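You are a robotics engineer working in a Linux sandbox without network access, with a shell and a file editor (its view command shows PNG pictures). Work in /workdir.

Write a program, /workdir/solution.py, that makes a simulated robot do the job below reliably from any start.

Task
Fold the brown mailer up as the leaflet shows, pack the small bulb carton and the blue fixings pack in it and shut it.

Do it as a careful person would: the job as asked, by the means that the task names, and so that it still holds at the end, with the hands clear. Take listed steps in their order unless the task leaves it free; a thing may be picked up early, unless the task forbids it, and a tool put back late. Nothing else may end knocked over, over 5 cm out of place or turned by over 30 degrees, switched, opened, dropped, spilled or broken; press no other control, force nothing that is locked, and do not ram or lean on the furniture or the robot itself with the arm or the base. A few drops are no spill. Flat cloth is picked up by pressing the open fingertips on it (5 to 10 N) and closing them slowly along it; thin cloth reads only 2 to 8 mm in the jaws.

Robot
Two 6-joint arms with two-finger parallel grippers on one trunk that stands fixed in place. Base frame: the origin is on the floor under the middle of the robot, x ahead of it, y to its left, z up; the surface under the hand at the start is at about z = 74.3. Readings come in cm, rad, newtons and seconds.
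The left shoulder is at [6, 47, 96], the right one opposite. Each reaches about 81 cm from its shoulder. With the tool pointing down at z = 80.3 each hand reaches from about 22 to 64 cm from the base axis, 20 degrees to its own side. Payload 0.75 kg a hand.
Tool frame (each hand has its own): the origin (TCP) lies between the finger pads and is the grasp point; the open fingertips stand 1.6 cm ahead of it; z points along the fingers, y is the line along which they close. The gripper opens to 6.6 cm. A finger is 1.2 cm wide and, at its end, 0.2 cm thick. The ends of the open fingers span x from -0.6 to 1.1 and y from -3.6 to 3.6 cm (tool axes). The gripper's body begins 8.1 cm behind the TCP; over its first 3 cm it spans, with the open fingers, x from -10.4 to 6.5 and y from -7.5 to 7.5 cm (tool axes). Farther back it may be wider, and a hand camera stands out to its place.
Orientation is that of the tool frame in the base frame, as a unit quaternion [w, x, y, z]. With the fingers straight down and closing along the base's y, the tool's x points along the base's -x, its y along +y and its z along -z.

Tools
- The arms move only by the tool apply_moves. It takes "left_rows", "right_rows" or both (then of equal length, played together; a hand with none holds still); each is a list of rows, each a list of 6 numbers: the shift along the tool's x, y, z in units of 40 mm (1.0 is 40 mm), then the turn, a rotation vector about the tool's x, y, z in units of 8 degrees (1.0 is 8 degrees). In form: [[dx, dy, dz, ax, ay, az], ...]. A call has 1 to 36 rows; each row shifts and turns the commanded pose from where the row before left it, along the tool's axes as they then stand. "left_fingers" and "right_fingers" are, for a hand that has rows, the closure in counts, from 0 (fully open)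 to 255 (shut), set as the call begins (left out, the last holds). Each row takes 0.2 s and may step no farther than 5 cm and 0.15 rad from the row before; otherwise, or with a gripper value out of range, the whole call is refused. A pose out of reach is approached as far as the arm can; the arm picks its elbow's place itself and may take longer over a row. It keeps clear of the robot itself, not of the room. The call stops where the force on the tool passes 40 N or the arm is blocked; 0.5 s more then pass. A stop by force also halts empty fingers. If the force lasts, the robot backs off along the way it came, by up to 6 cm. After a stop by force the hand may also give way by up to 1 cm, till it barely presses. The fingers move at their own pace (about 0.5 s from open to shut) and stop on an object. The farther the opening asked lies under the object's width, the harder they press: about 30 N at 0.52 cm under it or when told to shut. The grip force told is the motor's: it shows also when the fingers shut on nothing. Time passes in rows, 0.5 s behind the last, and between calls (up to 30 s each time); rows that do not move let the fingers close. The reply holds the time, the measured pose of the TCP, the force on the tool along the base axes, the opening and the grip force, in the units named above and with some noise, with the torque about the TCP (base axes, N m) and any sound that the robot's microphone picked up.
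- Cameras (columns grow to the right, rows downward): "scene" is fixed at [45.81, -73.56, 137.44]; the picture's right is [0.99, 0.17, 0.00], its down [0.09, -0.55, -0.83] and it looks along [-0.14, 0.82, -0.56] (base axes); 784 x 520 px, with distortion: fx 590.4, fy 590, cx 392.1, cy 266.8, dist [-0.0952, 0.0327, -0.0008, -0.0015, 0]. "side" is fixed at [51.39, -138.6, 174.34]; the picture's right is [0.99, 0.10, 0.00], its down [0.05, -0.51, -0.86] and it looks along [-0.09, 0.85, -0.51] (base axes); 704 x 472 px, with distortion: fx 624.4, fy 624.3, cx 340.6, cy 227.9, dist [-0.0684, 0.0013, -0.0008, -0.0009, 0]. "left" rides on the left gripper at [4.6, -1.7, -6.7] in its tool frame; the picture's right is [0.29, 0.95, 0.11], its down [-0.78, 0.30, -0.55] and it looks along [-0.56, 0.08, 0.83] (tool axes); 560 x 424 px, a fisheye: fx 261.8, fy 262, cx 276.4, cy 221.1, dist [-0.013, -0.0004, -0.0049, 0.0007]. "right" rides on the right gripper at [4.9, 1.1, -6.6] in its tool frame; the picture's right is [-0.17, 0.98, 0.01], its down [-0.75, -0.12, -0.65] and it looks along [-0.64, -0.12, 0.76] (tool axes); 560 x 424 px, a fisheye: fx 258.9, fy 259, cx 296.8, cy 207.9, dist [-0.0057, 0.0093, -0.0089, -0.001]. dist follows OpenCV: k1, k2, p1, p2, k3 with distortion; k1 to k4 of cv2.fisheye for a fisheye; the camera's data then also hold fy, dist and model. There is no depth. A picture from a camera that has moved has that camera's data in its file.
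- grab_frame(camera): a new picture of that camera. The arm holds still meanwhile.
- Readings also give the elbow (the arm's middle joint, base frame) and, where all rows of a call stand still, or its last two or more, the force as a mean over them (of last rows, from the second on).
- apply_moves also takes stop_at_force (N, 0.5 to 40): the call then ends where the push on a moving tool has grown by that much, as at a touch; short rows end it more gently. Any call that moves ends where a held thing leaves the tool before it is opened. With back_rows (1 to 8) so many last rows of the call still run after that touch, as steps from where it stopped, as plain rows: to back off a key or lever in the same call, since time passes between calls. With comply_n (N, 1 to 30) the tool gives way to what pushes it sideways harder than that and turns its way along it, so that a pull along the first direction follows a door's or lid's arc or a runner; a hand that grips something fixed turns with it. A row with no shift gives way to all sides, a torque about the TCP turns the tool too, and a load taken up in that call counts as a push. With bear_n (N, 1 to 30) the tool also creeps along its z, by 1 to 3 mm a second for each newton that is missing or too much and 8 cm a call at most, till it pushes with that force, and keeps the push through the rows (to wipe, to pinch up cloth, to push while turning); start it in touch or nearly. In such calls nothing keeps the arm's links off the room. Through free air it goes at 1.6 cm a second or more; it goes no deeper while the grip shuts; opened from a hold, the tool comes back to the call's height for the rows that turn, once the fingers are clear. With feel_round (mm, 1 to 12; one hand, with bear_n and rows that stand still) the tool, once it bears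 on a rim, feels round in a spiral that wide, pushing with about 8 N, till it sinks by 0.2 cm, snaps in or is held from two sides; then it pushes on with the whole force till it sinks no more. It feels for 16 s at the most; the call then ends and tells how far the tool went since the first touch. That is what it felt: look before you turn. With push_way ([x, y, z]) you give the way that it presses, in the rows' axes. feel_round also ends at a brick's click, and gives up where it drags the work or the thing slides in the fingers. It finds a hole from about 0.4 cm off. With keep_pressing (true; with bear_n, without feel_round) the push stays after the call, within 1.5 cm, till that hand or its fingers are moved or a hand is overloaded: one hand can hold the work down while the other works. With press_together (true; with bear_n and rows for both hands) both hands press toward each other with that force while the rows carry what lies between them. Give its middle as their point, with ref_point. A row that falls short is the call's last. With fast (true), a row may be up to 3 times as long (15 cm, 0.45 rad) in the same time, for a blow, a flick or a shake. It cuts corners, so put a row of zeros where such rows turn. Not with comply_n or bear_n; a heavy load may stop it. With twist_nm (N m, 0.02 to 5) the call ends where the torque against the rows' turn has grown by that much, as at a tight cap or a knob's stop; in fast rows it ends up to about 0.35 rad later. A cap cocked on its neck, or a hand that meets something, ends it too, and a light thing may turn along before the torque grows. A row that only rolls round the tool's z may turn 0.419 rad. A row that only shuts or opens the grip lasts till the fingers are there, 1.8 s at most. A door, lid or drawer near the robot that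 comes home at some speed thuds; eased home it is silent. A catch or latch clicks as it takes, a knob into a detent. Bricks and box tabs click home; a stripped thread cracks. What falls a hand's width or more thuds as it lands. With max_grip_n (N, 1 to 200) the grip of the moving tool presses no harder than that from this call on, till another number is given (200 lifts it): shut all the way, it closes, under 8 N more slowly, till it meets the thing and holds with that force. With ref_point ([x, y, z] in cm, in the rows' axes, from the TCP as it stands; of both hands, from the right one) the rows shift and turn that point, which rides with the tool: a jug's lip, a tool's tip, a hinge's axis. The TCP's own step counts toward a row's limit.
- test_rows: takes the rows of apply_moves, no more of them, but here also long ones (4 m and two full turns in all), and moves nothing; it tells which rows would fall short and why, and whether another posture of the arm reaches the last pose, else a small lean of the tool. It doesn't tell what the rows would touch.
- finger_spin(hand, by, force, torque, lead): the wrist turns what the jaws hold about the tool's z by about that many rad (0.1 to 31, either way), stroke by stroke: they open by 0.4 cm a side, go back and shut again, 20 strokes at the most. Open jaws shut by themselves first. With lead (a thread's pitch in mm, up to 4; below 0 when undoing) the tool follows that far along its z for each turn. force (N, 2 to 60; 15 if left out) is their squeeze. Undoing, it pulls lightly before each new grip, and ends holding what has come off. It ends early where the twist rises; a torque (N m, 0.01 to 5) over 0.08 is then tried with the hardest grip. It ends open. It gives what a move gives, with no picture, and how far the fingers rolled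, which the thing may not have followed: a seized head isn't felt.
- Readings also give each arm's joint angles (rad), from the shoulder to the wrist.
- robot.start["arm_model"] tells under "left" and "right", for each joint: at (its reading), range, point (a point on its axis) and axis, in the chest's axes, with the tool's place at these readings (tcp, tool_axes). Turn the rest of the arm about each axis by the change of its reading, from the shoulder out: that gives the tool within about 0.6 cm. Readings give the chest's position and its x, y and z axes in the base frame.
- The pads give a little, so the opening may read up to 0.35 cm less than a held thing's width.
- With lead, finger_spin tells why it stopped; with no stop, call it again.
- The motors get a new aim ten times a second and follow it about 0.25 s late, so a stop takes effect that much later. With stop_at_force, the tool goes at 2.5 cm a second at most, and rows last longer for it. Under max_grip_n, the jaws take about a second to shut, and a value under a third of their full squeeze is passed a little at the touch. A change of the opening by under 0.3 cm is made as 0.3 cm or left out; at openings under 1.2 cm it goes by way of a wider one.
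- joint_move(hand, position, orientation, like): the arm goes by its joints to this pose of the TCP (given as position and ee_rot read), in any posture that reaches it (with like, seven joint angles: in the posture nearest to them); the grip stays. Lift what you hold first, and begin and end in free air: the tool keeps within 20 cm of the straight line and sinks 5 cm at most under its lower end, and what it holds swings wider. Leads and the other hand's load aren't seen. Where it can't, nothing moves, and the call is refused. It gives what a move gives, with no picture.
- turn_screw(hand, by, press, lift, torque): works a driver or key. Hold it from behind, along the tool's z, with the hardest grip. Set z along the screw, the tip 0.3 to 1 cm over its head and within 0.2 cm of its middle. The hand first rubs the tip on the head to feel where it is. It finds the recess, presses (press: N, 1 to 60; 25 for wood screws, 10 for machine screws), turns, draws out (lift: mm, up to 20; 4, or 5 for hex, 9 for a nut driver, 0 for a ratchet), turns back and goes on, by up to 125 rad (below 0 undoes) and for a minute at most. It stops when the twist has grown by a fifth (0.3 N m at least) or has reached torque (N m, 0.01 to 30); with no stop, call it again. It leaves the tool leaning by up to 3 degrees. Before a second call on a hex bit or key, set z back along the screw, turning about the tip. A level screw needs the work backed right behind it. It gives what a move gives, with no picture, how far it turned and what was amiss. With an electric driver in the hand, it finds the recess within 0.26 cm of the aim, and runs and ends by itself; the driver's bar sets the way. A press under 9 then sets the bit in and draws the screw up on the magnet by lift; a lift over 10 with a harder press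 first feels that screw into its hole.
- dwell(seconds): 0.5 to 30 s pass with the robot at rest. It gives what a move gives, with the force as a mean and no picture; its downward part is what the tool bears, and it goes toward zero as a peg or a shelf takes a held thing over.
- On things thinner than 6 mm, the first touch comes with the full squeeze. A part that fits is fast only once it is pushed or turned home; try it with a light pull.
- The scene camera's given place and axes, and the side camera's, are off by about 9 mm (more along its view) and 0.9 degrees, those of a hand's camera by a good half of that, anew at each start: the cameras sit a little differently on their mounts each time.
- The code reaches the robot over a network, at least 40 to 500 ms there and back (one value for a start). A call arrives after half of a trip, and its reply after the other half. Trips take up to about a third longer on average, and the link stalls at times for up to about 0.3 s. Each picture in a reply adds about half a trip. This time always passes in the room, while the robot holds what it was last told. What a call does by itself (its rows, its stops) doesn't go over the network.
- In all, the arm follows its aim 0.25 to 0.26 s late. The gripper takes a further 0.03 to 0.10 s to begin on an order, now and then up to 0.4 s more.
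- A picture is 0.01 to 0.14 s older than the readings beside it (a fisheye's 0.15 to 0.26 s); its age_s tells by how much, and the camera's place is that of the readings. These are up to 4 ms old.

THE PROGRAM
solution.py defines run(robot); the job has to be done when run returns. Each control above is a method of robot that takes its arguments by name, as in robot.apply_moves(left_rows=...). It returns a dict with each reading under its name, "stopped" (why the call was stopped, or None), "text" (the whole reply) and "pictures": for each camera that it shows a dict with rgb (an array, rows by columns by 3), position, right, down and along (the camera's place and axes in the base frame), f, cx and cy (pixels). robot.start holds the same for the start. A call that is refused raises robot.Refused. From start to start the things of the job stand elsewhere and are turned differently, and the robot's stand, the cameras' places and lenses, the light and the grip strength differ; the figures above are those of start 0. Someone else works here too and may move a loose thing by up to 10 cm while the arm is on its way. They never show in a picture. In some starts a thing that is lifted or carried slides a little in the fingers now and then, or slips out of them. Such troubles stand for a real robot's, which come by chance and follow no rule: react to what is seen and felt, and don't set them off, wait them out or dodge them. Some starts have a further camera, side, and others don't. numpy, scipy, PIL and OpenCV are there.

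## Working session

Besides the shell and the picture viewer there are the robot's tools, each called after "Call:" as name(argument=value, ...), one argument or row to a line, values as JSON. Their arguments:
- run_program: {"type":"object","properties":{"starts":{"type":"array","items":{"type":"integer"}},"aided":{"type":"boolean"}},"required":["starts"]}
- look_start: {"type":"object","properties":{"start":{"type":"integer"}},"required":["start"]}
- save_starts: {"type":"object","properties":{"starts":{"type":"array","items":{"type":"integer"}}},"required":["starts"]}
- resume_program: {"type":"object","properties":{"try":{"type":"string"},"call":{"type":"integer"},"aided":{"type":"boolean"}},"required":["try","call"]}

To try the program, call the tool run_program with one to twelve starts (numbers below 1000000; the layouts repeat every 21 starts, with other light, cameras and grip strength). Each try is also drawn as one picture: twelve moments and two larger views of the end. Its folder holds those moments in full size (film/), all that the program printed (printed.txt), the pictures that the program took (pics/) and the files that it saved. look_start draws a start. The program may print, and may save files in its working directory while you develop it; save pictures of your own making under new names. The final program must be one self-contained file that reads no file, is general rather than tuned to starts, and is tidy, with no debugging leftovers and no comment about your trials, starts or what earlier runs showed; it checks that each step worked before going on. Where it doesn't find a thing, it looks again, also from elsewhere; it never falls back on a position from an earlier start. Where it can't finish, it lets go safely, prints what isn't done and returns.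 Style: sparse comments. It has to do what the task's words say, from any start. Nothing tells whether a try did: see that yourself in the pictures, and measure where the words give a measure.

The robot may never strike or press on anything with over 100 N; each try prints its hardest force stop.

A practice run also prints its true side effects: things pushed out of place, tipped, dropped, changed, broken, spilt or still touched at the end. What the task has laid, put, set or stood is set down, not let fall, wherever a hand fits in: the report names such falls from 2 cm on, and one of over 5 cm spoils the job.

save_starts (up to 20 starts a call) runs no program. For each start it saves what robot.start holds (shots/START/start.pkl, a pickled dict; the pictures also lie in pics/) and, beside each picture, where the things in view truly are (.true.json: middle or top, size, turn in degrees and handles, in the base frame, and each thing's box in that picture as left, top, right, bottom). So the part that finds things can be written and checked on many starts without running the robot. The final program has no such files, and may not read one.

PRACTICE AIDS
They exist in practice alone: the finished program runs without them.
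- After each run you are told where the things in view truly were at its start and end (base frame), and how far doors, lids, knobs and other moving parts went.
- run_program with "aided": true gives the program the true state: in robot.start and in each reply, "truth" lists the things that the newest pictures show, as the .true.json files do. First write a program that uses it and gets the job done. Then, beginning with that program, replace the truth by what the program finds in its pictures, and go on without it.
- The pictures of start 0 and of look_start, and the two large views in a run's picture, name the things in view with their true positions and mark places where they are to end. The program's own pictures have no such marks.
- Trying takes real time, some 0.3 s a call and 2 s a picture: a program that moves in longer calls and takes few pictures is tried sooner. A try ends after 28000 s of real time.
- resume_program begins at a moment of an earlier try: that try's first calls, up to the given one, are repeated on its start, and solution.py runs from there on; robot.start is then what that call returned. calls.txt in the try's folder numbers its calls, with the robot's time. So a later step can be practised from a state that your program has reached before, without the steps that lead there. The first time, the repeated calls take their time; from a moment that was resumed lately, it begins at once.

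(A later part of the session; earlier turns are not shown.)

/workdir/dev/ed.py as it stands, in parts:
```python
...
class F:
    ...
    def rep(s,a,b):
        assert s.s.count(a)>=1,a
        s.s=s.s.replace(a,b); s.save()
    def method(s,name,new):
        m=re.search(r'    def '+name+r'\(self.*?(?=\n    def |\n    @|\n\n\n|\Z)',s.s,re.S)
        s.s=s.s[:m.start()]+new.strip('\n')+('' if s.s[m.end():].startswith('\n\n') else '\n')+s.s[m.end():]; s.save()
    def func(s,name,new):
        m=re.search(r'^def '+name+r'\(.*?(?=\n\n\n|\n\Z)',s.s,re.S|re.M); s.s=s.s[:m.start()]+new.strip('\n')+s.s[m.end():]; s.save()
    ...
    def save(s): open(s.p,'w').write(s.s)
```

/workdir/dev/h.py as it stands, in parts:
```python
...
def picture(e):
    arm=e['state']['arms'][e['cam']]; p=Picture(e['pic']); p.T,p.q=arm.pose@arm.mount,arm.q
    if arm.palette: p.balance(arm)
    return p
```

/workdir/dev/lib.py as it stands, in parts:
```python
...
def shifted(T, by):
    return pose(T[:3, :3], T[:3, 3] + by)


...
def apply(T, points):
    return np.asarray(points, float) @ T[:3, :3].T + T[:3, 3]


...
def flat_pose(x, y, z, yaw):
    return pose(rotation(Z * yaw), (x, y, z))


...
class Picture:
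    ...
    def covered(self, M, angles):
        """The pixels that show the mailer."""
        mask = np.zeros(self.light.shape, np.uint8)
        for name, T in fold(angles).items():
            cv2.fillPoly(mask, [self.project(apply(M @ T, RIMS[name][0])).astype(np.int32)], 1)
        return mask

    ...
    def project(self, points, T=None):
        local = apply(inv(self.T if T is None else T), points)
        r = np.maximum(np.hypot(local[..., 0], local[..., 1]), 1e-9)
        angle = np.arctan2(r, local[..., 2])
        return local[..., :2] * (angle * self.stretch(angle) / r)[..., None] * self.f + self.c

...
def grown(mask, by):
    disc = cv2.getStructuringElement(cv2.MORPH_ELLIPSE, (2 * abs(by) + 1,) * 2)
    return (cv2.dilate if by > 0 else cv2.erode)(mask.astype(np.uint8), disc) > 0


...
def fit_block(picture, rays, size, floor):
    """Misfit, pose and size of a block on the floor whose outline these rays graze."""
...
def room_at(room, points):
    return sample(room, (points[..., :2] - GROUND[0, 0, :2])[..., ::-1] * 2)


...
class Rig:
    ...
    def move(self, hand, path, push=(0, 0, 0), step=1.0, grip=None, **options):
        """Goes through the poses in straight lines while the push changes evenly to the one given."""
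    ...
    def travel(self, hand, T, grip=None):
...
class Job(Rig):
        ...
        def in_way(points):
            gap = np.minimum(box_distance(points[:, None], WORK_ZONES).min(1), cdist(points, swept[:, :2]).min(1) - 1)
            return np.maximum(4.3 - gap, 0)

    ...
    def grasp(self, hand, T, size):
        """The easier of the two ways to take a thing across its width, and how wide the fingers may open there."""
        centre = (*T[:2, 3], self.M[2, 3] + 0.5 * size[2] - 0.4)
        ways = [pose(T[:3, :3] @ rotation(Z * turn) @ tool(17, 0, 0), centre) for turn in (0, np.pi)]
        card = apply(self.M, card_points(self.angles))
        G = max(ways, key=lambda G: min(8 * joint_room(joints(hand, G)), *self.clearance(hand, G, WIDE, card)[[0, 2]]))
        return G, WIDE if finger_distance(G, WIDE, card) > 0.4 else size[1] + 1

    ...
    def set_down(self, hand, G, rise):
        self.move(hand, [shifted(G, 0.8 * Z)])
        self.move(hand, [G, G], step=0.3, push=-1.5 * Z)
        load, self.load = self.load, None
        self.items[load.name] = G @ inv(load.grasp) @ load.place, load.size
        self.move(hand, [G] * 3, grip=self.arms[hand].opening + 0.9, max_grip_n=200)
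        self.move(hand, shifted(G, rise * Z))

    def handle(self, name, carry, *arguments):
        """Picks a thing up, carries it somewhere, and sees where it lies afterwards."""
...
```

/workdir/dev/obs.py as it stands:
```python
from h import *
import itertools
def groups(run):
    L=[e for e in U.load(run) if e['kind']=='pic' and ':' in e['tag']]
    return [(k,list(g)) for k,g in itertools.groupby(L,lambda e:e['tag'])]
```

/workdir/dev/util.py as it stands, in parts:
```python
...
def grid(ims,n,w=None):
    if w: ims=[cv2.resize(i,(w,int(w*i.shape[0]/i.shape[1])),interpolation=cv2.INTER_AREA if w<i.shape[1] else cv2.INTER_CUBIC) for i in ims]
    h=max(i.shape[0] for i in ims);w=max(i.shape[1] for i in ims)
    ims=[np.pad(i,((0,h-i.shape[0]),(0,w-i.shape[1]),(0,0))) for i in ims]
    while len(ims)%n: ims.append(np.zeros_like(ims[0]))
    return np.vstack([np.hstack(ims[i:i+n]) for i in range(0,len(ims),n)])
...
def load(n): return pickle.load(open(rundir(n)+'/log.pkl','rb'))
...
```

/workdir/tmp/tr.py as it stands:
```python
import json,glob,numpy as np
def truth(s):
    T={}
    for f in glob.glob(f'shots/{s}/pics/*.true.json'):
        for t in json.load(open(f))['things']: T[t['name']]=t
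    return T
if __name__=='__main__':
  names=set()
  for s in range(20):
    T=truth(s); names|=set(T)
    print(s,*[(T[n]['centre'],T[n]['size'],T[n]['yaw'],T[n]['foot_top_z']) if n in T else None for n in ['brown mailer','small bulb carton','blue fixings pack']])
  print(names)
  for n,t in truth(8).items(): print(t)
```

```bash
cd /workdir && ls dev tmp | head -120 && cat dev/full dev/mk dev/o dev/build && cat dev/h.py dev/v_it.py dev/ed.py
```

```text
dev:
__pycache__
a_clamp.py
a_ear.py
a_ear2.py
a_hold.py
a_wall.py
base.py
build
cal1.py
cal2.py
clear.py
dry
dry.py
ed.py
env.py
exp.py
fing.py
full
h.py
head.txt
jl.py
kin.py
lib.py
mk
model.py
o
obs.py
opt.py
pick_cal.py
show.py
srch.py
t1.py
t2.py
t_cal.py
t_col.py
t_e2.py
t_e3.py
t_ear.py
t_fo.py
t_fr.py
t_in.py
t_in2.py
t_it.py
t_items.py
t_lid.py
t_pry.py
t_stop.py
tr.py
util.py
v_it.py
v_ob.py

tmp:
a.png
a.py
b.png
cal.pkl
e1.txt
env.pkl
fit3.pkl
geo.py
m.png
room.npy
solution_059.py
src_047
src_054
src_056
src_060
t.py
tr.py
#!/bin/bash
echo "import sys; sys.path.insert(0,'/workdir/dev')
from h import launch
def run(robot): launch(robot)" > /workdir/solution.py
/workdir/dev/dry $1
#!/bin/bash
{ echo "import sys; sys.path.insert(0,'/workdir/dev')
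from h import *
def run(robot): launch(robot,main)"; cat; } > /workdir/solution.py
/workdir/dev/dry $1
#!/bin/bash
cd /workdir
n=${RUN:-$(ls runs | tail -1 | cut -d_ -f1)}
for d in runs/${n}_start${S:-*}; do echo "== $d"; sed -n "/${1:-.}/,\$p" $d/out.txt | grep -v '^ \+\(~\|try\|raise\|\^\)\|^Traceback' | tr -s ' ' | tr -d "'" | cut -c1-200 | ${F:-cat} | paste -sd'|'; done
#!/bin/bash
cd /workdir; python3 - <<'P'
import glob
open('/workdir/dev/lib.py','w').write('\n\n'.join(open(f).read() for f in sorted(glob.glob('/workdir/src/*.py'))))
P
"""Dev harness: logging robot, truth, marks for resume, dry run."""
import sys,os,pickle,copy,contextlib,glob,time,traceback
sys.path.insert(0,'/workdir/dev')
import util as U
import lib
from lib import *
np.set_printoptions(precision=2,suppress=True,linewidth=200)
NAME={'':'base','front wall':'front','back wall':'back','lid':'lid','tuck flap':'tuck'}
SHORT={'front':'F','back':'B','lid':'L','tuck':'T'}
for s in SIDE:
    for a,b,c in (('front ear','front ear','fe'),('back ear','back ear','be'),('outer wall','outer','o'),('wall top','top','t'),('inner wall','inner','i'),('lid wing','wing','w')):
        NAME[s+' '+a]=s+' '+b; SHORT[s+' '+b]=s[0]+c
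def yaw(M): return np.arctan2(M[1,0],M[0,0])
class Spy:
    def __init__(s,robot):
        s.r=robot; s.start=robot.start if {'left','right'}<=set(robot.start.get('pictures',{})) else {**robot.start,'pictures':U.start(0)['pictures']}; s.Refused=robot.Refused; s.n=0; s.log=[]; s.ang=dict.fromkeys(CREASES,0.); s.Mt=None; s.G=np.eye(4); s.T={}; s.marks={}; s.tag=''; s.said={}; s.t=0; s.tilt=0; s.verbose=None; s.take(robot.start); s.rig=None
    def take(s,r):
        s.t=r.get('time',s.t); fresh={t['name']:t for t in r.get('truth',[])}; s.T.update(fresh)
        s.fresh={NAME[n[13:]]:t for n,t in fresh.items() if n.startswith('brown mailer') and n[13:] in NAME}
        for n,t in s.fresh.items():
            if 'now' in t: s.ang[n]=t['now']
        F=fold(s.ang); A=[];B=[]
        def known(n): return n=='base' or n in s.fresh and known(PANELS[n][0])
        for k,n in NAME.items():
            if n in s.fresh and known(n): A.append(apply(F[n],[*U.CEN[k],.15])); B.append(s.fresh[n]['centre'])
        if len(A)>2:
            A=np.array(A);B=np.array(B);a=A-A.mean(0);b=B-B.mean(0)
            R=rotation(Z*np.arctan2((a[:,0]*b[:,1]-a[:,1]*b[:,0]).sum(),(a*b)[:,:2].sum())); s.Mt=pose(R,B.mean(0)-R@A.mean(0))
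        if 'base' in s.fresh: s.tilt=s.fresh['base'].get('tilt',0)
    def __getattr__(s,name):
        if name.startswith('__'): raise AttributeError
        def call(**k):
            r=getattr(s.r,name)(**k); s.n+=1; s.take(r)
            e=dict(where=[f.name for f in traceback.extract_stack() if f.filename.endswith('lib.py') and f.name not in('run','until','move','play','sweep','look','<lambda>')],kind=name,n=s.n,tag=s.tag,ang=dict(s.ang),fresh=set(s.fresh),Mt=s.Mt,G=s.G,tilt=s.tilt,state=s.state(),items={k:v for k,v in s.T.items() if k in('small bulb carton','blue fixings pack')})
            if name=='grab_frame': e.update(cam=k['camera'],pic=r['pictures'][k['camera']],kind='pic',M=s.Mt,truth={},before=s.before,expect=s.expect)
            else:
                e.update(text=r['text'])
                extra=[l for l in r['text'].split('\n') if not l.startswith(('time','left_','right_','chest','left joints','right joints','stop'))]
                if extra or r.get('stopped'): print('!',s.n,e['where'][-1:],(r.get('stopped') or '').split(': ')[-1].split(';')[0].split(' (the')[0].replace('the held thing left the tool','left').replace('the force on the tool passed its limit at','FORCE'),*[x.replace('out of reach, approached as far as the arm can','OOR').replace('heard: ','') for x in extra])
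            s.log.append(e)
            if s.verbose and name!='grab_frame': s.rig.note(r); s.say(name[:2],s.verbose)
            return r
        return call
    def state(s): return copy.deepcopy({k:v for k,v in vars(s.rig).items() if k not in ('robot','heard','room') and not callable(v)},{id(a.palette):a.palette for a in s.rig.arms.values()})
    def mark(s,name,quiet=False):
        s.marks[name]=dict(rig=s.state(),spy=copy.deepcopy({k:getattr(s,k) for k in ('n','ang','Mt','G','T')}))
        if not quiet: print(f'== {name} call {s.n} t{s.t:.0f}')
    def restore(s,run,name):
        m=pickle.load(open(U.rundir(run)+'/marks.pkl','rb'))[name]; vars(s.rig).update(m['rig']); vars(s).update(m['spy'])
        for a in s.rig.arms.values(): vars(a).setdefault('trim',np.zeros(6))
    def gauge(s):
        if s.Mt is not None: s.G=s.rig.M@inv(s.Mt)
    def sync(s):
        if isinstance(s.r,Fake): return
        z=s.rig.M[2,3]; s.rig.M=s.G@s.Mt; s.rig.M[2,3]=z; s.rig.angles.update(s.ang)
    def pic(s,cam,tag=''):
        s.tag=tag; s.grab_frame(camera=cam); s.tag=''
    def say(s,tag,h=None):
        f=lambda v,k=1:','.join(f'{round(x,k)+0:.{k}f}' for x in v); t=f'{s.n} {tag}'
        if h: a=s.rig.arms[h]; t+=f" {h[0]} {f(apply(inv(s.rig.M),a.pose[:3,3]))} lag {f(10*(a.pose[:3,3]-a.goal[:3,3]),0)} F {f(a.felt,0)} g{a.opening:.2f}"
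        if s.Mt is not None:
            D=inv(s.rig.M)@s.G@s.Mt; v=np.r_[D[:3,3],deg(yaw(D))/5]
            if np.abs(v-s.said.get('M',0)).max()>.12 or s.tilt: t+=f' dM {f(D[:3,3])},{deg(yaw(D)):.1f}'+(f' tilt{s.tilt}' if s.tilt else ''); s.said['M']=v
            for n in CREASES:
                if abs(s.ang[n]-s.said.get(n,0))>1: t+=f' {SHORT[n]}={s.ang[n]:.0f}'; s.said[n]=s.ang[n]
        print(t)
    def steps(s,hand,track,n,cams=(),tag='',**k):
        for i in range(0,len(track),n):
            ok=s.rig.play({hand:track[i:i+n]},**k)
            for c in cams: s.pic(c,f'{tag}{i+n}')
            s.say(f'{tag}{i+n}',hand)
            if not ok: raise Stuck('stopped')
class Fake:
    Refused=ZeroDivisionError
    def __init__(s,S): s.start=U.start(S); s.start['truth']=list(U.truth(S).values()); s.t=0; s.env=[]
    def sync(s): pass
    def reply(s):
        r=dict(text='time',stopped=None,time=s.t)
        for h,a in s.spy.rig.arms.items(): r.update({h+'_joint angles':np.insert(joints(h,a.goal)-a.offset,2,0),h+'_opening':a.width or {'pry':5,'pick':3.7,'clamp_front':.2,'clamp_side':.8}.get(next((f.name for f in traceback.extract_stack()[::-1] if f.name in('pry','pick','clamp_front','clamp_side')),0),0),h+'_contact_force':[0,0,0]})
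        return r
    def grab_frame(s,camera): return dict(pictures={camera:s.start['pictures'].get(camera,s.start['pictures']['scene'])})
    def dwell(s,seconds): s.t+=seconds; return s.reply()
    def apply_moves(s,**k):
        s.t+=.7+.2*len(k.get('left_rows') or k['right_rows']); rig=s.spy.rig; W={}
        for h,Ts in s.rows.items():
            a=rig.arms[h]; o=rig.arms[OTHER[h]]
            for T in Ts:
                P=hand_points(h,T,a.width); s.env.append((s.spy.n,P,rig.M.copy(),h,[f.name for f in traceback.extract_stack() if f.filename.endswith('lib.py') and f.name not in('until','move','play','fold_box','shut_box')])); O=hand_points(o.hand,o.goal,o.width)
                for key,v,lim in (('joint',joint_room(joints(h,T)),0),('plat',box_distance(P,PLATFORM).min(),1),('table',apply(T,BODY_POINTS*[1,-SIDE[h],1])[:,2].min()-rig.M[2,3],1),('hands',min(body_distance(h,T,O),body_distance(o.hand,o.goal,P),finger_distance(T,a.width,O)) if len(s.rows)==1 else 9,1.4)):
                    if v<min(lim,W.get(h[0]+key,9)): W[h[0]+key]=round(float(v),2)
        s.rows={}
        if W: print(f'   warn {s.spy.n+1}: {W}',[f.name for f in traceback.extract_stack() if f.filename.endswith('lib.py')][-5:-1])
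        return s.reply()
def launch(robot,main=None):
    spy=Spy(robot); rig=spy.rig=lib.Job(spy); spy.dry=isinstance(robot,Fake); seen,own=rig.observe,rig.spot; said={}
    def observe(hand,**expect):
        tag=sys._getframe(1).f_code.co_name; spy.before=dict(rig.angles); spy.expect={named(hand,k):v for k,v in expect.items()}; M0=rig.M
        spy.obs+=1; spy.tag=f'{spy.obs}:{tag}'; spy.shares=[]; n0=len(spy.log)
        try: seen(hand,**expect)
        finally: spy.tag=''
        if spy.dry: return
        fresh=set().union(*[e['fresh'] for e in spy.log[n0:]]); t=f'{spy.n} {tag}'; v=lambda D:f'{D[0,3]:.1f},{D[1,3]:.1f},{deg(yaw(D)):.0f}'
        if len(spy.shares)>1 or spy.shares[0]<80: t+=f' share{spy.shares}'
        D=inv(M0)@rig.M
        if np.abs(D[:2,3]).max()>1.2 or abs(yaw(D))>.08: t+=' moved '+v(D)
        if spy.Mt is not None:
            D=inv(spy.G@spy.Mt)@rig.M
            if np.abs(D[:2,3]).max()>.35 or abs(yaw(D))>.02: t+=' ERR '+v(D)
        for n in CREASES:
            off=n in fresh and abs(rig.angles[n]-spy.ang[n]-said.get(n,0))>5
            if off: said[n]=rig.angles[n]-spy.ang[n]; off=abs(said[n])>5
            if off or n in list(spy.expect)[:1]: t+=f' {SHORT[n]}{rig.angles[n]:.0f}'+(f'/{spy.ang[n]:.0f}' if n in fresh and abs(rig.angles[n]-spy.ang[n])>2 else '')
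        print(t); spy.mark(tag+str(spy.n),True)
    def follow(pictures,M,angles,expected,real=lib.follow):
        r=(1,M,{**angles,**expected}) if spy.dry else real(pictures,M,angles,expected); spy.shares.append(round(100*r[0])); return r
    def calibrate(*a,real=lib.calibrate):
        M,good=(spy.Mt,True) if spy.dry else real(*a)
        if spy.Mt is not None: spy.G=M@inv(spy.Mt)
        print('cal',good,spy.G[:3,3].round(1)); return M,good
    def spot(name,pics=()):
        t=spy.T.get(name); T=t and spy.G@flat_pose(*t['centre'],rad(t['yaw']))
        if spy.dry: rig.items.setdefault(name,(T,np.array(t['size']))); return True
        ok=own(name,pics); e=(rig.items[name][0]-T)[:3,3] if t and ok else np.zeros(3)
        print(spy.n,name[-4:]+(','.join(f'{x:.0f}' for x in T[:2,3]) if t else ''),*(['err',e.round(1)] if np.abs(e).max()>.45 else [] if ok else ['MISSED'])); return ok
    spy.obs=0; spy.before={}; spy.expect={}; rig.spot=spot; rig.observe=observe; lib.follow=follow; lib.calibrate=calibrate
    if main is None: lib.Job=lambda r:rig; main=lambda j,s:lib.run(s)
    if spy.dry:
        lib.find_blank=lambda *a:spy.Mt; lib.table_room=lambda *a:np.full(GROUND.shape[:2],9.)
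        robot.spy=spy; robot.rows={}; row=Arm.row
        def spyrow(a,T,p): robot.rows.setdefault(a.hand,[]).append(T); return row(a,T,p)
        Arm.row=spyrow; main(rig,spy); print('calls',spy.n,'time',round(robot.t)); return
    with open('out.txt','w',buffering=1) as f, contextlib.redirect_stdout(f):
        try: main(rig,spy)
        except Exception: print(traceback.format_exc()[-700:])
        finally: pickle.dump(spy.log,open('log.pkl','wb')); pickle.dump(spy.marks,open('marks.pkl','wb'))
def report(j,hand,T,ang,width,tag=''):
    q=joints(hand,T); F=fold(ang); o=j.arms[OTHER[hand]]; P=hand_points(hand,T,width); O=hand_points(o.hand,o.goal,o.width)
    C={n:apply(j.M@F[n],SURFACE[n]) for n in PANELS}
    b=min((body_distance(hand,T,c),n) for n,c in C.items())
    fp=apply(T,finger_points(width,.25)); f=[]
    for n,c in C.items():
        l=apply(inv(j.M@F[n]),fp); d=finger_distance(T,width,c)
        for p in l[np.abs(l[:,2]-.15)<d]:
            if depth_in(n,p)>0: d=min(d,abs(p[2]-.15))
        f.append((d-.15,n))
    hands=min(body_distance(hand,T,O),body_distance(o.hand,o.goal,P),finger_distance(T,width,O),finger_distance(o.goal,o.width,P))
    print(f"{tag} q345 {q[3]:.1f} {q[4]:.2f} {q[5]:.1f} room {joint_room(q):.2f} hands {hands:.1f} plat {box_distance(P,PLATFORM).min():.1f} tab {apply(T,BODY_POINTS*[1,-SIDE[hand],1])[:,2].min()-j.M[2,3]:.1f}/{fp[:,2].min()-j.M[2,3]:.1f} xmax {P[:,0].max():.0f} body {SHORT.get(b[1],'b')} {b[0]:.1f} fing",' '.join(f"{SHORT.get(n,'b')} {d:.1f}" for d,n in sorted(f) if d<.8))
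def check(j,hand,crease,lead,keys,width=WIDE):
    for k in keys:
        T=j.stroke(hand,crease,lead,[(0,*k[1:])])[0][0]; report(j,hand,T,{**j.angles,crease.format(hand):k[1]},width,str(k[1]))
def picture(e):
    arm=e['state']['arms'][e['cam']]; p=Picture(e['pic']); p.T,p.q=arm.pose@arm.mount,arm.q
    if arm.palette: p.balance(arm)
    return p
from t_fo import *
ims=[]
for a in sys.argv[1:]:
    run,n=a.split(':'); e=[e for e in U.load(run) if e['n']==int(n)][0]
    p=picture(e); M=e['state']['M']; cov=p.covered(M,e['state']['angles']); im=np.clip(p.rgb*1.3,0,255).astype(np.uint8)
    odd=lib.odd_pixels(p,cov) if hasattr(lib,'odd_pixels') else grown(grown(grown(np.where(grown(cov, 8), (p.blue > 0.13) | (p.tint > 0.5) & (p.shade > 0.6), (abs(p.blue) > 0.11) | (p.tint > -0.1) | p.dark) & ~p.blind, 2), -5), 3)
    im[odd&~grown(odd,-1)]=(255,0,255)
    for name in SIZES:
        for f in sightings(p,name,M[2,3],cov):
            if f[0]<.8:
                print(a,name[-4:],round(f[0],2),f[1][:3,3],f[2],apply(e['G'],e['items'][name]['centre']))
                for q in p.project(apply(f[1],CORNERS*f[2])): cv2.circle(im,tuple(np.round(q).astype(int)),2,(255,255,0),-1)
    ims.append(im)
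U.save('a',U.grid(ims,3,560))
import re
class F:
    def __init__(s,p): s.p='/workdir/src/'+p+'.py'; s.s=open(s.p).read()
    def rep(s,a,b):
        assert s.s.count(a)>=1,a
        s.s=s.s.replace(a,b); s.save()
    def method(s,name,new):
        m=re.search(r'    def '+name+r'\(self.*?(?=\n    def |\n    @|\n\n\n|\Z)',s.s,re.S)
        s.s=s.s[:m.start()]+new.strip('\n')+('' if s.s[m.end():].startswith('\n\n') else '\n')+s.s[m.end():]; s.save()
    def func(s,name,new):
        m=re.search(r'^def '+name+r'\(.*?(?=\n\n\n|\n\Z)',s.s,re.S|re.M); s.s=s.s[:m.start()]+new.strip('\n')+s.s[m.end():]; s.save()
    def add(s,t): s.s+=t; s.save()
    def save(s): open(s.p,'w').write(s.s)
```

```bash
cd /workdir && ls -d */ | head -30; ls tries 2>/dev/null | tail -30; cat dev/t_items.py dev/t_it.py dev/t_in2.py
```

```text
dev/
pics/
runs/
shots/
src/
start0/
tmp/
from util import *
ims=[]
for name in ('small bulb carton','blue fixings pack'):
  for s in range(20):
    best=None
    for c in ('left','right'):
        f=glob.glob(f'/workdir/shots/{s}/pics/*{c}.true.json')[0]
        for t in json.load(open(f))['things']:
            if t['name']==name and 'box' in t:
                b=t['box']; a=(b[2]-b[0])*(b[3]-b[1])
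                if best is None or a>best[0]: best=(a,f,b,t)
    if best is None: ims.append(np.zeros((120,120,3),np.uint8)); continue
    im=cv2.imread(best[1].replace('.true.json','.png'))[:,:,::-1]; b=best[2]
    ims.append(label(cv2.getRectSubPix(np.ascontiguousarray(im),(120,120),((b[0]+b[2])/2,(b[1]+b[3])/2)),s))
    if best[3]['tilt']: print(s,best[3])
save('a',grid(ims,10))
print({tuple(truth(s)['brown mailer']['size']) for s in range(20)})
from h import *
run,a,b=sys.argv[1],int(sys.argv[2]),int(sys.argv[3]); ims=[]
for e in U.load(run):
    if e['kind']=='pic' and a<=e['n']<=b:
        p=picture(e)
        for n in SIZES:
            for mis,T,size in sightings(p,n,e['state']['M'][2,3],p.covered(e['state']['M'],e['state']['angles'])): print(e['n'],n,round(mis,2),T[:3,3],round(deg(yaw(T))%180),size)
        odd = (abs(p.blue) > 0.11) | (abs(p.tint) > 0.55) | p.dark
        im=p.rgb.clip(0,255).astype(np.uint8); im[odd&~grown(odd,-1)]=(255,0,255); im[p.blind&~grown(p.blind,-1)]=(0,255,255); ims.append(U.label(im,e['n']))
U.save('a',U.grid(ims,3))
from t_fo import *
for run in sys.argv[1].split(','):
    L=U.load(run); out=[]
    for e in L:
        if e['kind']=='pic' and e['where'][-1]=='handle' and 'pack' in e['where']:
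            p=picture(e); M=e['state']['M']; cov=p.covered(M,e['state']['angles'])
            for name in SIZES:
                c=apply(e['G'],e['items'][name]['centre'])
                if abs(c[1]-M[1,3])<9 and (c[1]>M[1,3])==(e['cam']=='left'): out+=[name[-4:]]+[f"{f[0]:.2f} {(f[1][:3,3]-c).round(1)}" for f in sightings(p,name,M[2,3],cov) if f[0]<.4]
    print(run,*out)
```

```bash
cd /workdir && S=29 dev/o; cd dev; python3 v_it.py 64.29:49 64.29:72 64.29:74 64.29:96 64.29:124; cat t_fo.py | head -30; cat util.py
```

```text
== runs/064_start29
cal True [-0.7 0.3 -0.1]|36 rton38,-14|36 pack39,36|38 rton38,-14|49 rton45,-29 MISSED|74 rton45,-29 MISSED|98 rton45,-29 MISSED|122 rton45,-29 err [-0.1 1. -0.3]|124 rton45,-29 MISSED|148 rton45,-29 MISSED|172 rton45,-29 MISSED|196 rton45,-29 err [ 0.1 1.1 -0.3]|207 rton45,-30 MISSED|232 rton45,-30 MISSED|256 rton45,-30 MISSED|280 rton45,-30 MISSED|Stopped: the small bulb carton was not found. Not done: laying the mailer ready, raising the front and back walls, folding the side walls, packing the bulb carton, packing the fixings pack, shutting t
64.29:72 pack 0.29 [39.55 37.5  73.86] [5.54 3.33 1.47] [39.48 36.23 74.08]
64.29:74 pack 0.32 [39.9  37.97 73.83] [5.33 3.17 1.41] [39.48 36.23 74.08]
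64.29:96 pack 0.27 [39.39 37.14 73.86] [5.33 3.41 1.46] [39.48 36.23 74.08]
64.29:124 rton 0.48 [ 59.21 -30.39  76.58] [3.12 3.02 6.9 ] [ 45.   -28.6   74.78]
from obs import *
def pics(g):
    P=[]
    for e in g:
        p=picture(e); o=e['state']['arms'][OTHER[e['cam']]]
        if o.push.any():
            H=hand_points(o.hand,o.pose,o.opening); p.hide(H[:len(BODY_POINTS)]); p.hide(H[len(BODY_POINTS):])
        P.append(p)
    return P
def draw(P,M,ang):
    ims=[]
    for p in P:
        im=np.clip(p.rgb*1.3,0,255).astype(np.uint8); im[p.blind]//=2
        _,px,n,b=contour(p,stance(M,np.r_[np.zeros(6),[ang[k] for k in CREASES]]))
        for q,d in zip(px,b):
            if d>.7: cv2.circle(im,tuple(np.round(q).astype(int)),1,(255,255,0) if np.isinf(d) else (0,255,255),-1)
        ims.append(im)
    return ims

if __name__=='__main__':
  exec(os.environ.get('SET',''),vars(lib)); lim=float(sys.argv[2]) if len(sys.argv)>2 else 5
  for run in sys.argv[1].split(','):
    G=groups(run); ang=None; E=[]; prev={}
    for k,g in G:
        e=g[-1]; M=e['state']['M']
        if ang is None: ang=dict(e['before'])
        else: ang.update({n:v for n,v in e['before'].items() if v!=last[n]})
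        last=e['ang']; P=pics(g); ex=dict(e['expect'])
        if 'lock' in k: h=e['cam']; ex.update({h+' top':80,h+' inner':100}); ang.update({h+' back ear':90,h+' front ear':90})
        share,M,ang=follow(P,M,ang,ex); D=inv(e['G']@e['Mt'])@M; fresh=set().union(*[x['fresh'] for x in g])
import sys,json,glob,pickle
sys.path.insert(0,'/workdir/dev')
from base import *
np.set_printoptions(precision=2,suppress=True,linewidth=200)
def truth(s):
    T={}
    for f in glob.glob(f'/workdir/shots/{s}/pics/*.true.json'):
        for t in json.load(open(f))['things']: T[t['name']]=t
    return T
CEN={'':(0,0),'back wall':(8.31,0),'front wall':(-8.27,0),'lid':(16.45,0),'tuck flap':(24.27,0)}
for n,sg in (('left',1),('right',-1)):
    CEN.update({n+' back ear':(8.16,sg*11.355),n+' front ear':(-8.16,sg*11.355),n+' inner wall':(0,sg*18.66),n+' outer wall':(0,sg*12.24),n+' wall top':(0,sg*15.48),n+' lid wing':(16.52,sg*10.33)})
def flat_pose(T):
    A=[];B=[]
    for n,c in CEN.items():
        k=('brown mailer '+n).strip()
        if k in T: A.append(c);B.append(T[k]['centre'][:2])
    A=np.array(A);B=np.array(B);a=A-A.mean(0);b=B-B.mean(0)
    th=np.arctan2((a[:,0]*b[:,1]-a[:,1]*b[:,0]).sum(),(a*b).sum())
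    R=rotvec(Z*th); p=B.mean(0)-R[:2,:2]@A.mean(0)
    m=T['brown mailer']; z=(m['centre'][2]-0.15+m['foot_top_z'][0])/2
    return pose(R,[p[0],p[1],z])
def start(s): return pickle.load(open(f'/workdir/shots/{s}/start.pkl','rb'))
def loadpic(path):
    d=json.load(open(path.replace('.png','.json'))); d['rgb']=cv2.imread(path)[:,:,::-1]; return Picture(d)
def rectify(pic,M,ur,vr,ppc,z=0.3):
    u=np.arange(ur[1],ur[0],-1/ppc);v=np.arange(vr[1],vr[0],-1/ppc)
    U,V=np.meshgrid(u,v,indexing='ij')
    px=pic.project(apply(M,np.stack([U,V,0*U+z],-1))).astype(np.float32)
    return cv2.remap(pic.rgb,px[...,0],px[...,1],cv2.INTER_CUBIC)
def save(name,rgb): cv2.imwrite('/workdir/tmp/'+name+'.png',np.ascontiguousarray(rgb[:,:,::-1]))
def grid(ims,n,w=None):
    if w: ims=[cv2.resize(i,(w,int(w*i.shape[0]/i.shape[1])),interpolation=cv2.INTER_AREA if w<i.shape[1] else cv2.INTER_CUBIC) for i in ims]
    h=max(i.shape[0] for i in ims);w=max(i.shape[1] for i in ims)
    ims=[np.pad(i,((0,h-i.shape[0]),(0,w-i.shape[1]),(0,0))) for i in ims]
    while len(ims)%n: ims.append(np.zeros_like(ims[0]))
    return np.vstack([np.hstack(ims[i:i+n]) for i in range(0,len(ims),n)])
def rundir(n):
    n,_,s=str(n).partition('.')
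    if n=='l': n=max(int(d.split('/')[-1].split('_')[0]) for d in glob.glob('/workdir/runs/*'))
    return sorted(d for d in glob.glob(f'/workdir/runs/{int(n):03d}_*') if not s or d.split('/')[-1].split('_')[1]=='start'+s)[0]
def load(n): return pickle.load(open(rundir(n)+'/log.pkl','rb'))
def label(im,t):
    im=im.copy(); cv2.putText(im,str(t),(5,18),0,0.55,(255,255,0),2); return im
```

View /workdir/tmp/a.png

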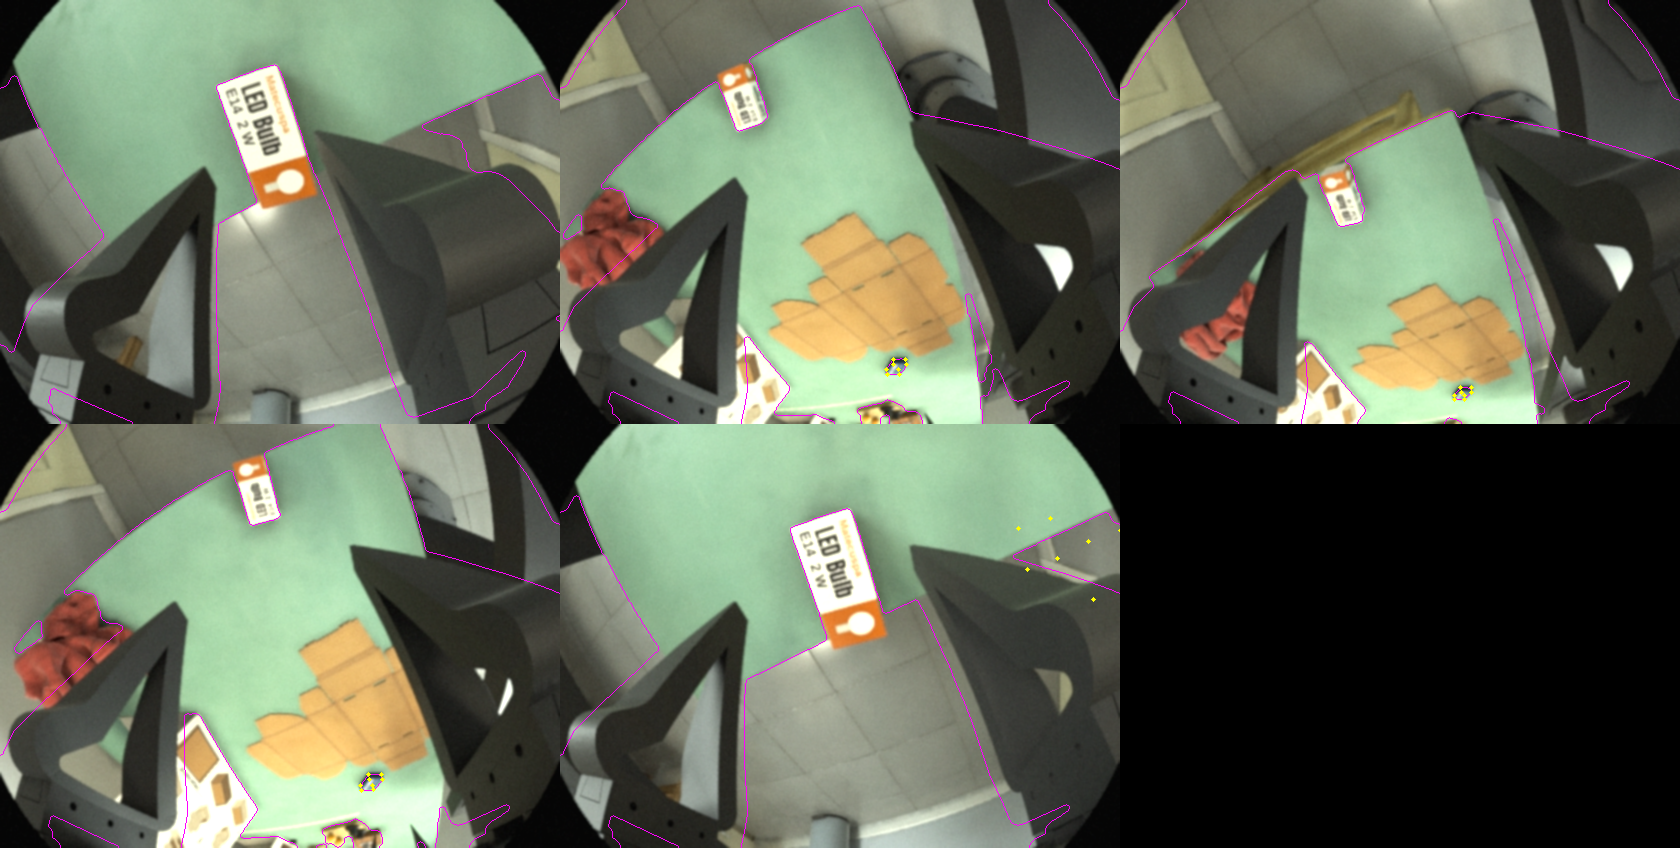

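```bash
cd /workdir && cp -r src tmp/src_064 && cd dev && python3 - <<'E'
from ed import F
f=F('33_items')
f.func('sightings','''
def patches(picture, mailer):
    """Patches that show neither table nor card, each with the doubt that goes with the way it was cut out."""
    def solid(mask):
        return grown(grown(grown(mask & ~picture.blind, 2), -5), 3)

    orange = np.maximum(picture.tint - 0.25, 0) * (picture.shade > 0.6)
    odd = solid(np.where(grown(mailer, 8), 2 * np.maximum(picture.blue, 0) + orange > 0.25,
                         (abs(picture.blue) > 0.11) | (picture.tint > -0.1) | picture.dark))
    vivid = solid(odd & ((picture.shade > 0.8) | (abs(picture.tint) > 0.25) & ~picture.dark))
    across_brown_print = odd | grown(odd & mailer, 13)
    found = {}
    for mask, linked, doubt in (vivid, grown(vivid, 4), 0.1), (odd, across_brown_print, 0), (odd, odd, 0):
        count, labels = cv2.connectedComponents(linked.astype(np.uint8))
        for patch in (mask & (labels == k) for k in range(1, count)):
            found[patch.argmax(), patch.sum()] = patch, doubt
    return found.values()


def sightings(picture, name, floor, mailer):
    """(misfit, pose, size) for each patch of the picture that looks like the named thing."""
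    for patch, doubt in patches(picture, mailer):
        if (np.percentile(picture.cool[patch], [5, 95]).sum() > 0) != (name == PACK) or picture.dark[patch].mean() > 0.6:
            continue
        rays = picture.rays(cv2.convexHull(cv2.findNonZero(patch.astype(np.uint8)))[:, 0])
        if rays[:, 2].max() < -0.35:
            fits = [fit_block(picture, rays, SIZES[name][order], floor) for order in ([0, 1, 2], [0, 2, 1], [1, 2, 0])]
            yield min(((misfit + doubt + 0.06 * k, T, size) for k, (misfit, T, size) in enumerate(fits)),
                      key=lambda fit: fit[0])
''')
E
./build; cat > t_see.py <<'E'
from t_fo import *
import time
for run in sys.argv[1].split(','):
    L=U.load(run); out=[]; t0=time.process_time(); c0=0
    for e in L:
        if e['kind']=='pic' and e['where'][-1] in('handle','pick','scan') and c0<int(os.environ.get('N',20)):
            c0+=1
            p=picture(e); M=e['state']['M']; cov=p.covered(M,e['state']['angles'])
            for name in SIZES:
                if name not in e['items']: continue
                c=apply(e['G'],e['items'][name]['centre'])
                fs=sorted((f for f in sightings(p,name,M[2,3],cov) if f[0]<.36),key=lambda f:f[0])
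                if fs: out+=[f"{e['n']}{e['where'][-1][0]}{name[0]}:"+'/'.join(f"{100*f[0]:.0f},{np.linalg.norm(f[1][:2,3]-c[:2]):.1f}" for f in fs)]
    print(run,round((time.process_time()-t0)/c0,2),*out)
E
python3 t_see.py 64.29,64.22,64.26 & python3 t_see.py 64.30,64.31,63.21; wait
```

```text
64.30 0.16 30sb:5,0.1/18,0.1 32sb:18,0.5/34,0.7 34ss:8,0.3/16,0.3 34sb:18,0.7 36ss:9,0.4/29,0.9 38ps:6,0.2/15,0.3 49hs:6,0.2/15,0.3 509ps:6,0.3/15,0.3 525hs:16,0.4/20,0.6/26,0.4 534pb:3,0.1/34,0.6 552hs:32,1.7 552hb:3,0.3/19,0.3
64.31 0.24 28sb:7,0.3/17,0.3 30sb:6,0.4/19,0.4 32sb:13,0.2/28,0.2 34ss:29,0.5/36,0.6 34sb:16,0.3 36ss:7,0.2/20,0.4 36sb:21,0.7 38pb:4,0.3/14,0.3 48hb:4,0.2/14,0.2 460ps:3,0.1/14,0.1 476hs:21,0.6/32,0.6/34,14.5 486pb:4,0.2/13,0.2 505hb:6,0.3
63.21 0.22 30sb:6,0.3/15,0.3 32sb:15,0.4 34ss:6,0.2/18,0.3 34sb:14,0.4/30,0.6 36ss:9,0.2/22,0.4 38ps:6,0.4/17,0.4 49hs:5,0.4/16,0.4 455ps:6,0.4/17,0.4 471hs:11,0.5/21,0.5/25,1.2 480pb:4,0.6/14,0.6 495hs:36,16.5 495hb:4,0.1/30,0.3
64.29 0.22 26ss:10,0.3/22,0.4 28ss:11,0.5/25,0.5 28sb:13,0.2/26,0.3 30ss:17,1.1/32,1.2 30sb:12,0.3/23,0.3 32ss:6,0.3/21,0.3 32sb:27,1.0 34ss:9,0.3/25,0.6 34sb:27,1.3 36ss:13,0.5/28,1.1 36sb:32,1.8 38ps:4,0.2/14,0.3 60sb:13,0.2/26,0.3 62sb:12,0.2/24,0.2 70sb:27,0.8 72ss:20,0.2 72sb:29,1.3 74ss:21,0.4 74sb:32,1.8 84sb:33,0.4 86sb:12,0.2/23,0.2 94sb:26,1.0 96ss:16,0.1 96sb:27,0.9 98ss:18,0.3 98sb:31,1.2
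64.22 0.26 26sb:14,0.3 28ss:7,0.3/19,0.3 28sb:19,0.3 30ss:9,0.2/20,0.2 30sb:22,0.2 32ss:23,0.4 34ss:25,0.4 36ss:30,1.2 36sb:7,0.4/16,0.4 38ps:6,0.2/18,0.2 48hs:7,0.3/17,0.3 537ps:7,0.4/17,0.3 552hs:8,0.3/18,0.3 562pb:4,0.6/14,0.5 576hb:5,0.2/15,0.3
64.26 0.22 28sb:6,0.2/17,0.2 30sb:6,0.3/17,0.3 32sb:24,0.1 34ss:7,0.2/20,0.3 34sb:27,0.6 36ss:12,0.2/23,0.3 36sb:28,0.7 38ps:8,0.3/19,0.3 48hs:8,0.2/19,0.3 50pb:3,0.2/15,0.1 60hb:3,0.3/13,0.3 462ps:10,0.3/19,0.3 478hs:7,0.2/19,0.2 487pb:3,0.3/15,0.2 503hs:34,1.3 503hb:3,0.2/17,0.2
```

```bash
cd /workdir/dev && cat > v_it.py <<'E'
from t_fo import *
ims=[]
for a in sys.argv[1:]:
    run,n=a.split(':'); e=[e for e in U.load(run) if e['n']==int(n)][0]
    p=picture(e); M=e['state']['M']; cov=p.covered(M,e['state']['angles']); im=np.clip(p.rgb*1.3,0,255).astype(np.uint8)
    for m,d in sorted(patches(p,cov),key=lambda x:x[1]): im[m&~grown(m,-1)]=(255,0,255) if d==0 else (0,255,255)
    for name in SIZES:
        for f in sightings(p,name,M[2,3],cov):
            if f[0]<.8:
                print(a,name[-4:],round(f[0],2),f[1][:3,3],f[2],apply(e['G'],e['items'][name]['centre']))
                for q in p.project(apply(f[1],CORNERS*f[2])): cv2.circle(im,tuple(np.round(q).astype(int)),2,(255,255,0),-1)
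    ims.append(im)
U.save('a',U.grid(ims,min(3,len(ims)),560))
E
python3 v_it.py 64.29:49 64.29:124
```

```text
64.29:49 rton 0.52 [ 63.15 -35.99  74.63] [7.7  2.6  3.01] [ 45.   -28.6   74.78]
64.29:49 rton 0.66 [ 29.34 -60.03  74.14] [4.76 1.92 2.02] [ 45.   -28.6   74.78]
64.29:124 rton 0.66 [ 61.01 -32.07  74.06] [4.2  1.86 1.86] [ 45.   -28.6   74.78]
64.29:124 rton 0.77 [ 28.14 -23.3   74.38] [8.19 1.37 2.51] [ 45.   -28.6   74.78]
64.29:124 rton 0.63 [ 29.9  -57.52  74.38] [6.36 2.19 2.51] [ 45.   -28.6   74.78]
64.29:124 rton 0.48 [ 59.21 -30.39  76.58] [3.12 3.02 6.9 ] [ 45.   -28.6   74.78]
```

View /workdir/tmp/a.png

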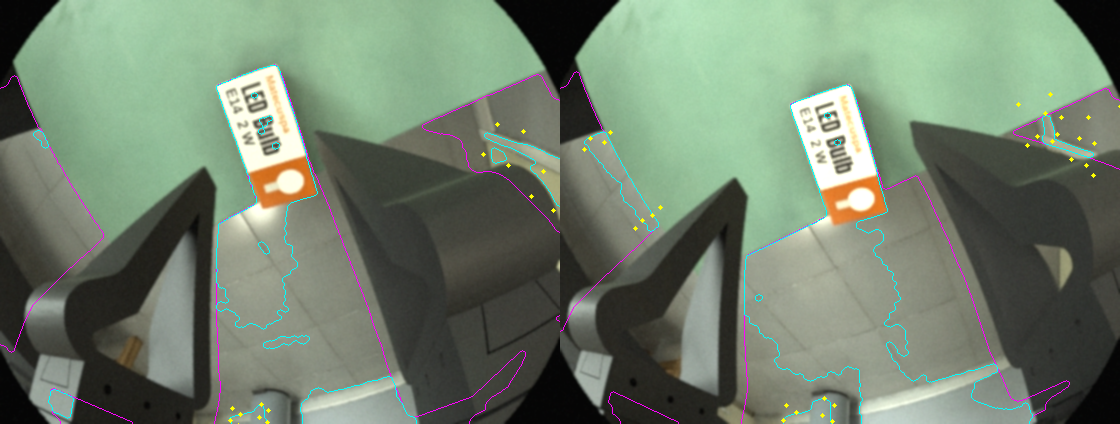

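```bash
cd /workdir/dev && python3 - <<'E'
from ed import F
f=F('33_items')
f.rep('''    vivid = solid(odd & ((picture.shade > 0.8) | (abs(picture.tint) > 0.25) & ~picture.dark))
''','''    vivid = solid(odd & ((picture.shade > 0.95) | (abs(picture.tint) > 0.25) & ~picture.dark))
    on_table = solid(odd & grown(grown(solid(~odd & ~picture.dark), 50), -50))
''')
f.rep('''    for mask, linked, doubt in (vivid, grown(vivid, 4), 0.1), (odd, across_brown_print, 0), (odd, odd, 0):''','''    for mask, linked, doubt in ((vivid, grown(vivid, 4), 0.1), (on_table, on_table, 0.07),
                                (odd, across_brown_print, 0), (odd, odd, 0)):''')
E
./build; N=60 python3 t_see.py 64.29 & python3 t_see.py 64.30,64.31,63.21; wait
```

```text
64.30 0.37 26ss:28,0.3 28ss:22,0.2 30sb:5,0.1/13,0.1/18,0.1 32sb:18,0.5/22,0.5/30,1.1 34ss:8,0.3/15,0.3/16,0.3 34sb:18,0.7/23,0.7 36ss:9,0.4/16,0.4/28,1.0 38ps:6,0.2/12,0.2/14,0.3 49hs:6,0.2/13,0.2/14,0.3 509ps:6,0.3/13,0.3/14,0.3 525hs:16,0.4/20,0.6/23,0.4/26,0.4 534pb:3,0.1/11,0.1 552hs:32,1.7 552hb:3,0.3/19,0.4/27,0.3
64.31 0.45 26ss:24,0.1/35,0.1 28ss:33,0.2 28sb:7,0.3/15,0.3/19,0.3 30sb:6,0.4/15,0.3/17,0.4 32sb:13,0.2/25,0.2/27,0.2 34ss:29,0.5/36,0.5 34sb:16,0.3/27,0.3 36ss:7,0.2/14,0.2/22,0.4 36sb:21,0.7/33,0.8 38pb:4,0.3/12,0.3/16,0.3 48hb:4,0.2/11,0.2/16,0.2 460ps:3,0.1/11,0.1/15,0.2 476hs:21,0.6/35,0.7 486pb:4,0.2/11,0.2/14,0.2 505hb:6,0.3/13,0.3
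63.21 0.44 26ss:25,0.8 28ss:29,0.7 30sb:6,0.3/13,0.3/17,0.3 32sb:15,0.4/27,0.5 34ss:6,0.2/14,0.2/19,0.3 34sb:14,0.4/27,0.4 36ss:9,0.2/17,0.2/29,0.7 38ps:6,0.4/14,0.4/17,0.4 49hs:5,0.4/13,0.4/17,0.5 455ps:6,0.4/14,0.4/18,0.5 471hs:11,0.5/21,0.5/25,1.2/32,1.2 480pb:4,0.6/11,0.6/15,0.6 495hb:4,0.1/11,0.2/35,0.4
64.29 0.39 26ss:10,0.3/19,0.4/22,0.3 28ss:11,0.5/22,0.5/24,0.5 28sb:13,0.2/21,0.3/27,0.3 30ss:17,1.1/29,1.2 30sb:12,0.3/20,0.3/24,0.3 32ss:6,0.3/14,0.3/22,0.4 32sb:27,1.0 34ss:9,0.3/16,0.3/24,0.7 34sb:27,1.3 36ss:13,0.5/22,0.5/32,1.5 36sb:32,1.8 38ps:4,0.2/11,0.2/15,0.3 58ss:29,0.3 60sb:13,0.2/21,0.2/26,0.3 62sb:12,0.2/21,0.2/24,0.2 70sb:27,0.8 72ss:20,0.2/28,0.4 72sb:29,1.3 74ss:17,0.3/24,0.5 74sb:32,1.8 84sb:33,0.4 86sb:12,0.2/20,0.2/24,0.1 94sb:26,1.0 96ss:17,0.1 96sb:27,0.9 98ss:18,0.3/22,0.5 98sb:31,1.2 106ss:27,0.7 108ss:29,1.1 108sb:12,0.4/20,0.4/24,0.4 110ss:31,1.3 110sb:15,0.2/23,0.2/25,0.3 118ss:24,1.0/32,1.0 118sb:26,1.3 120ss:26,0.5/30,0.3 120sb:27,1.3 122sb:32,2.2 124ps:24,0.8 132ss:28,0.3 134ss:29,0.5 134sb:13,0.3/21,0.3/30,0.2 136sb:12,0.1/21,0.2/24,0.2 144sb:25,1.0 146ss:19,0.1/25,0.3 146sb:29,1.1 148ss:19,0.3/24,0.4 148sb:33,1.9 156ss:29,0.3 158sb:34,0.4 160sb:12,0.2/20,0.2/32,0.2 168sb:25,1.0/36,1.0 170ss:17,0.1 170sb:27,0.8 172ss:18,0.2/24,0.4 172sb:32,1.4 180ss:26,0.5 182ss:30,1.1 182sb:12,0.4/20,0.4/23,0.4 184ss:32,1.5 184sb:13,0.4/21,0.4/24,0.4 192ss:25,1.1/33,1.1 192sb:28,1.4 194ss:24,0.4/28,0.3 194sb:33,1.3 196sb:32,1.8 216ss:28,0.3 218ss:34,0.5 218sb:12,0.2/21,0.2/30,0.1 220sb:12,0.2/21,0.2/24,0.2 228sb:27,1.1 230ss:19,0.2/30,1.0 230sb:28,1.5 232ss:22,0.4/24,0.6 232sb:35,1.9 240ss:28,0.2 242sb:36,0.6 244sb:12,0.1/21,0.1/26,0.1 252sb:26,0.8 254ss:16,0.2 254sb:26,1.0 256ss:19,0.3/25,0.6 256sb:33,1.4 264ss:25,0.7 266ss:30,0.8 266sb:12,0.3/20,0.3/25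,0.4
```

```bash
cd /workdir/dev && python3 - <<'E'
from ed import F
f=F('50_job')
f.method('put_aside','''
    def put_aside(self, hand, spot):
        end = self.grasp(hand, flat_pose(*spot, 0, 0), self.load.size)[0]
        self.move(hand, shifted(self.load.grasp, 3.5 * Z))
        self.travel(hand, shifted(end, 2 * Z))
        self.set_down(hand, end, 6.5)
''')
f.rep('''        for name in SIZES:
            for _ in range(3):
                here = self.items[name][0][:2, 3]
                if in_way(here[None]) > 0.8:
                    cost = 20 * (in_way(spots) + np.maximum(4.5 - room_at(room, spots), 0)) + cdist([here], spots)[0]
                    self.handle(name, self.put_aside, spots[np.argmin(cost + 1e3 * (spots[:, 1] * here[1] < 0))])
''','''        for name, other in (CARTON, PACK), (PACK, CARTON):
            for _ in range(3):
                here, there = self.items[name][0][:2, 3], self.items[other][0][:2, 3]
                if in_way(here[None]) > 0.8:
                    way, apart = cdist([here, there], spots)
                    lack = in_way(spots) + np.maximum(4.5 - np.minimum(room_at(room, spots), apart - 5), 0)
                    self.handle(name, self.put_aside, spots[np.argmin(way + 20 * lack + 1e3 * (spots[:, 1] * here[1] < 0))])
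''')
E
./build; S=22 ./o | cut -c1-1500; cat tr.py; python3 tr.py 64.22 right 215 300 | grep -i 'bend' | head -50
```

```text
== runs/064_start22
cal True [ 0.1 0.5 -0.1]|36 rton38,27|36 pack32,-37|38 rton38,27|48 rton29,33|55 make_room|76 place moved -0.6,-0.6,-6|97 place|118 pry li12|137 pry ri11|156 pry lbe14|185 lift_back B44|205 bend B88|237 place share[67, 88, 88] moved -1.4,0.5,-4|258 place|278 pry F14/11|299 bend F15|314 bend F15/12|326 bend F87|350 place|368 bend rbe93/91|381 bend share[78] ERR -0.4,-0.0,1 rfe97/94|394 fold_sides|408 bend lbe95/92|421 bend lfe95/92|434 bend B88|447 raise_side lo41|! 462 [lock_side] click, click|471 lock_side lo87/90|484 fold_sides|497 raise_side ro41|! 509 [lock_side] left|! 513 [lock_side] click, click|522 lock_side lt80/86 li100/95 ro89 rt42/80 ri37/99|534 fold_sides|537 rton29,33|552 rton37,4|559 pack|562 pack32,-37 err [ 0.5 0.1 -0. ]|576 pack37,-3|583 pack|602 fold_tuck T54|632 fold_wing rw90/93|659 fold_wing lw94|692 shut_lid moved -0.6,0.1,6 L86/91|704 press_lid L86/92|The mailer is folded, packed and shut.
from h import *
import sys
np.set_printoptions(precision=1)
run,hand,a,b=sys.argv[1],sys.argv[2],int(sys.argv[3]),int(sys.argv[4])
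said={}
for e in U.load(run):
    if a<=e['n']<=b:
        st=e['state']; arm=st['arms'][hand]
        if 'text' in e:
            import re
            m=re.search(hand+r'.joint[a-z ]*: *\[([^\]]*)\]',e['text']); arm.q=np.delete(np.array(eval(m.group(1))),2)
            arm.opening=float(re.search(hand+r'_opening: *([-0-9.]+)',e['text']).group(1))
        B=inv(st['M']); f=lambda T:[apply(B@T,(0,s*arm.opening/2,0)) for s in (1,-1)]
        D=B@e['G']@e['Mt']; print(e['n'],e['kind'][:4],'dM',D[:2,3],round(deg(yaw(D))),*f(arm.pose),'goal',f(arm.goal)[0],*[SHORT[k]+str(round(v)) for k,v in e['ang'].items() if k in e['fresh'] and abs(v-said.get(k,0))>1.5 and not said.update({k:v})])
```

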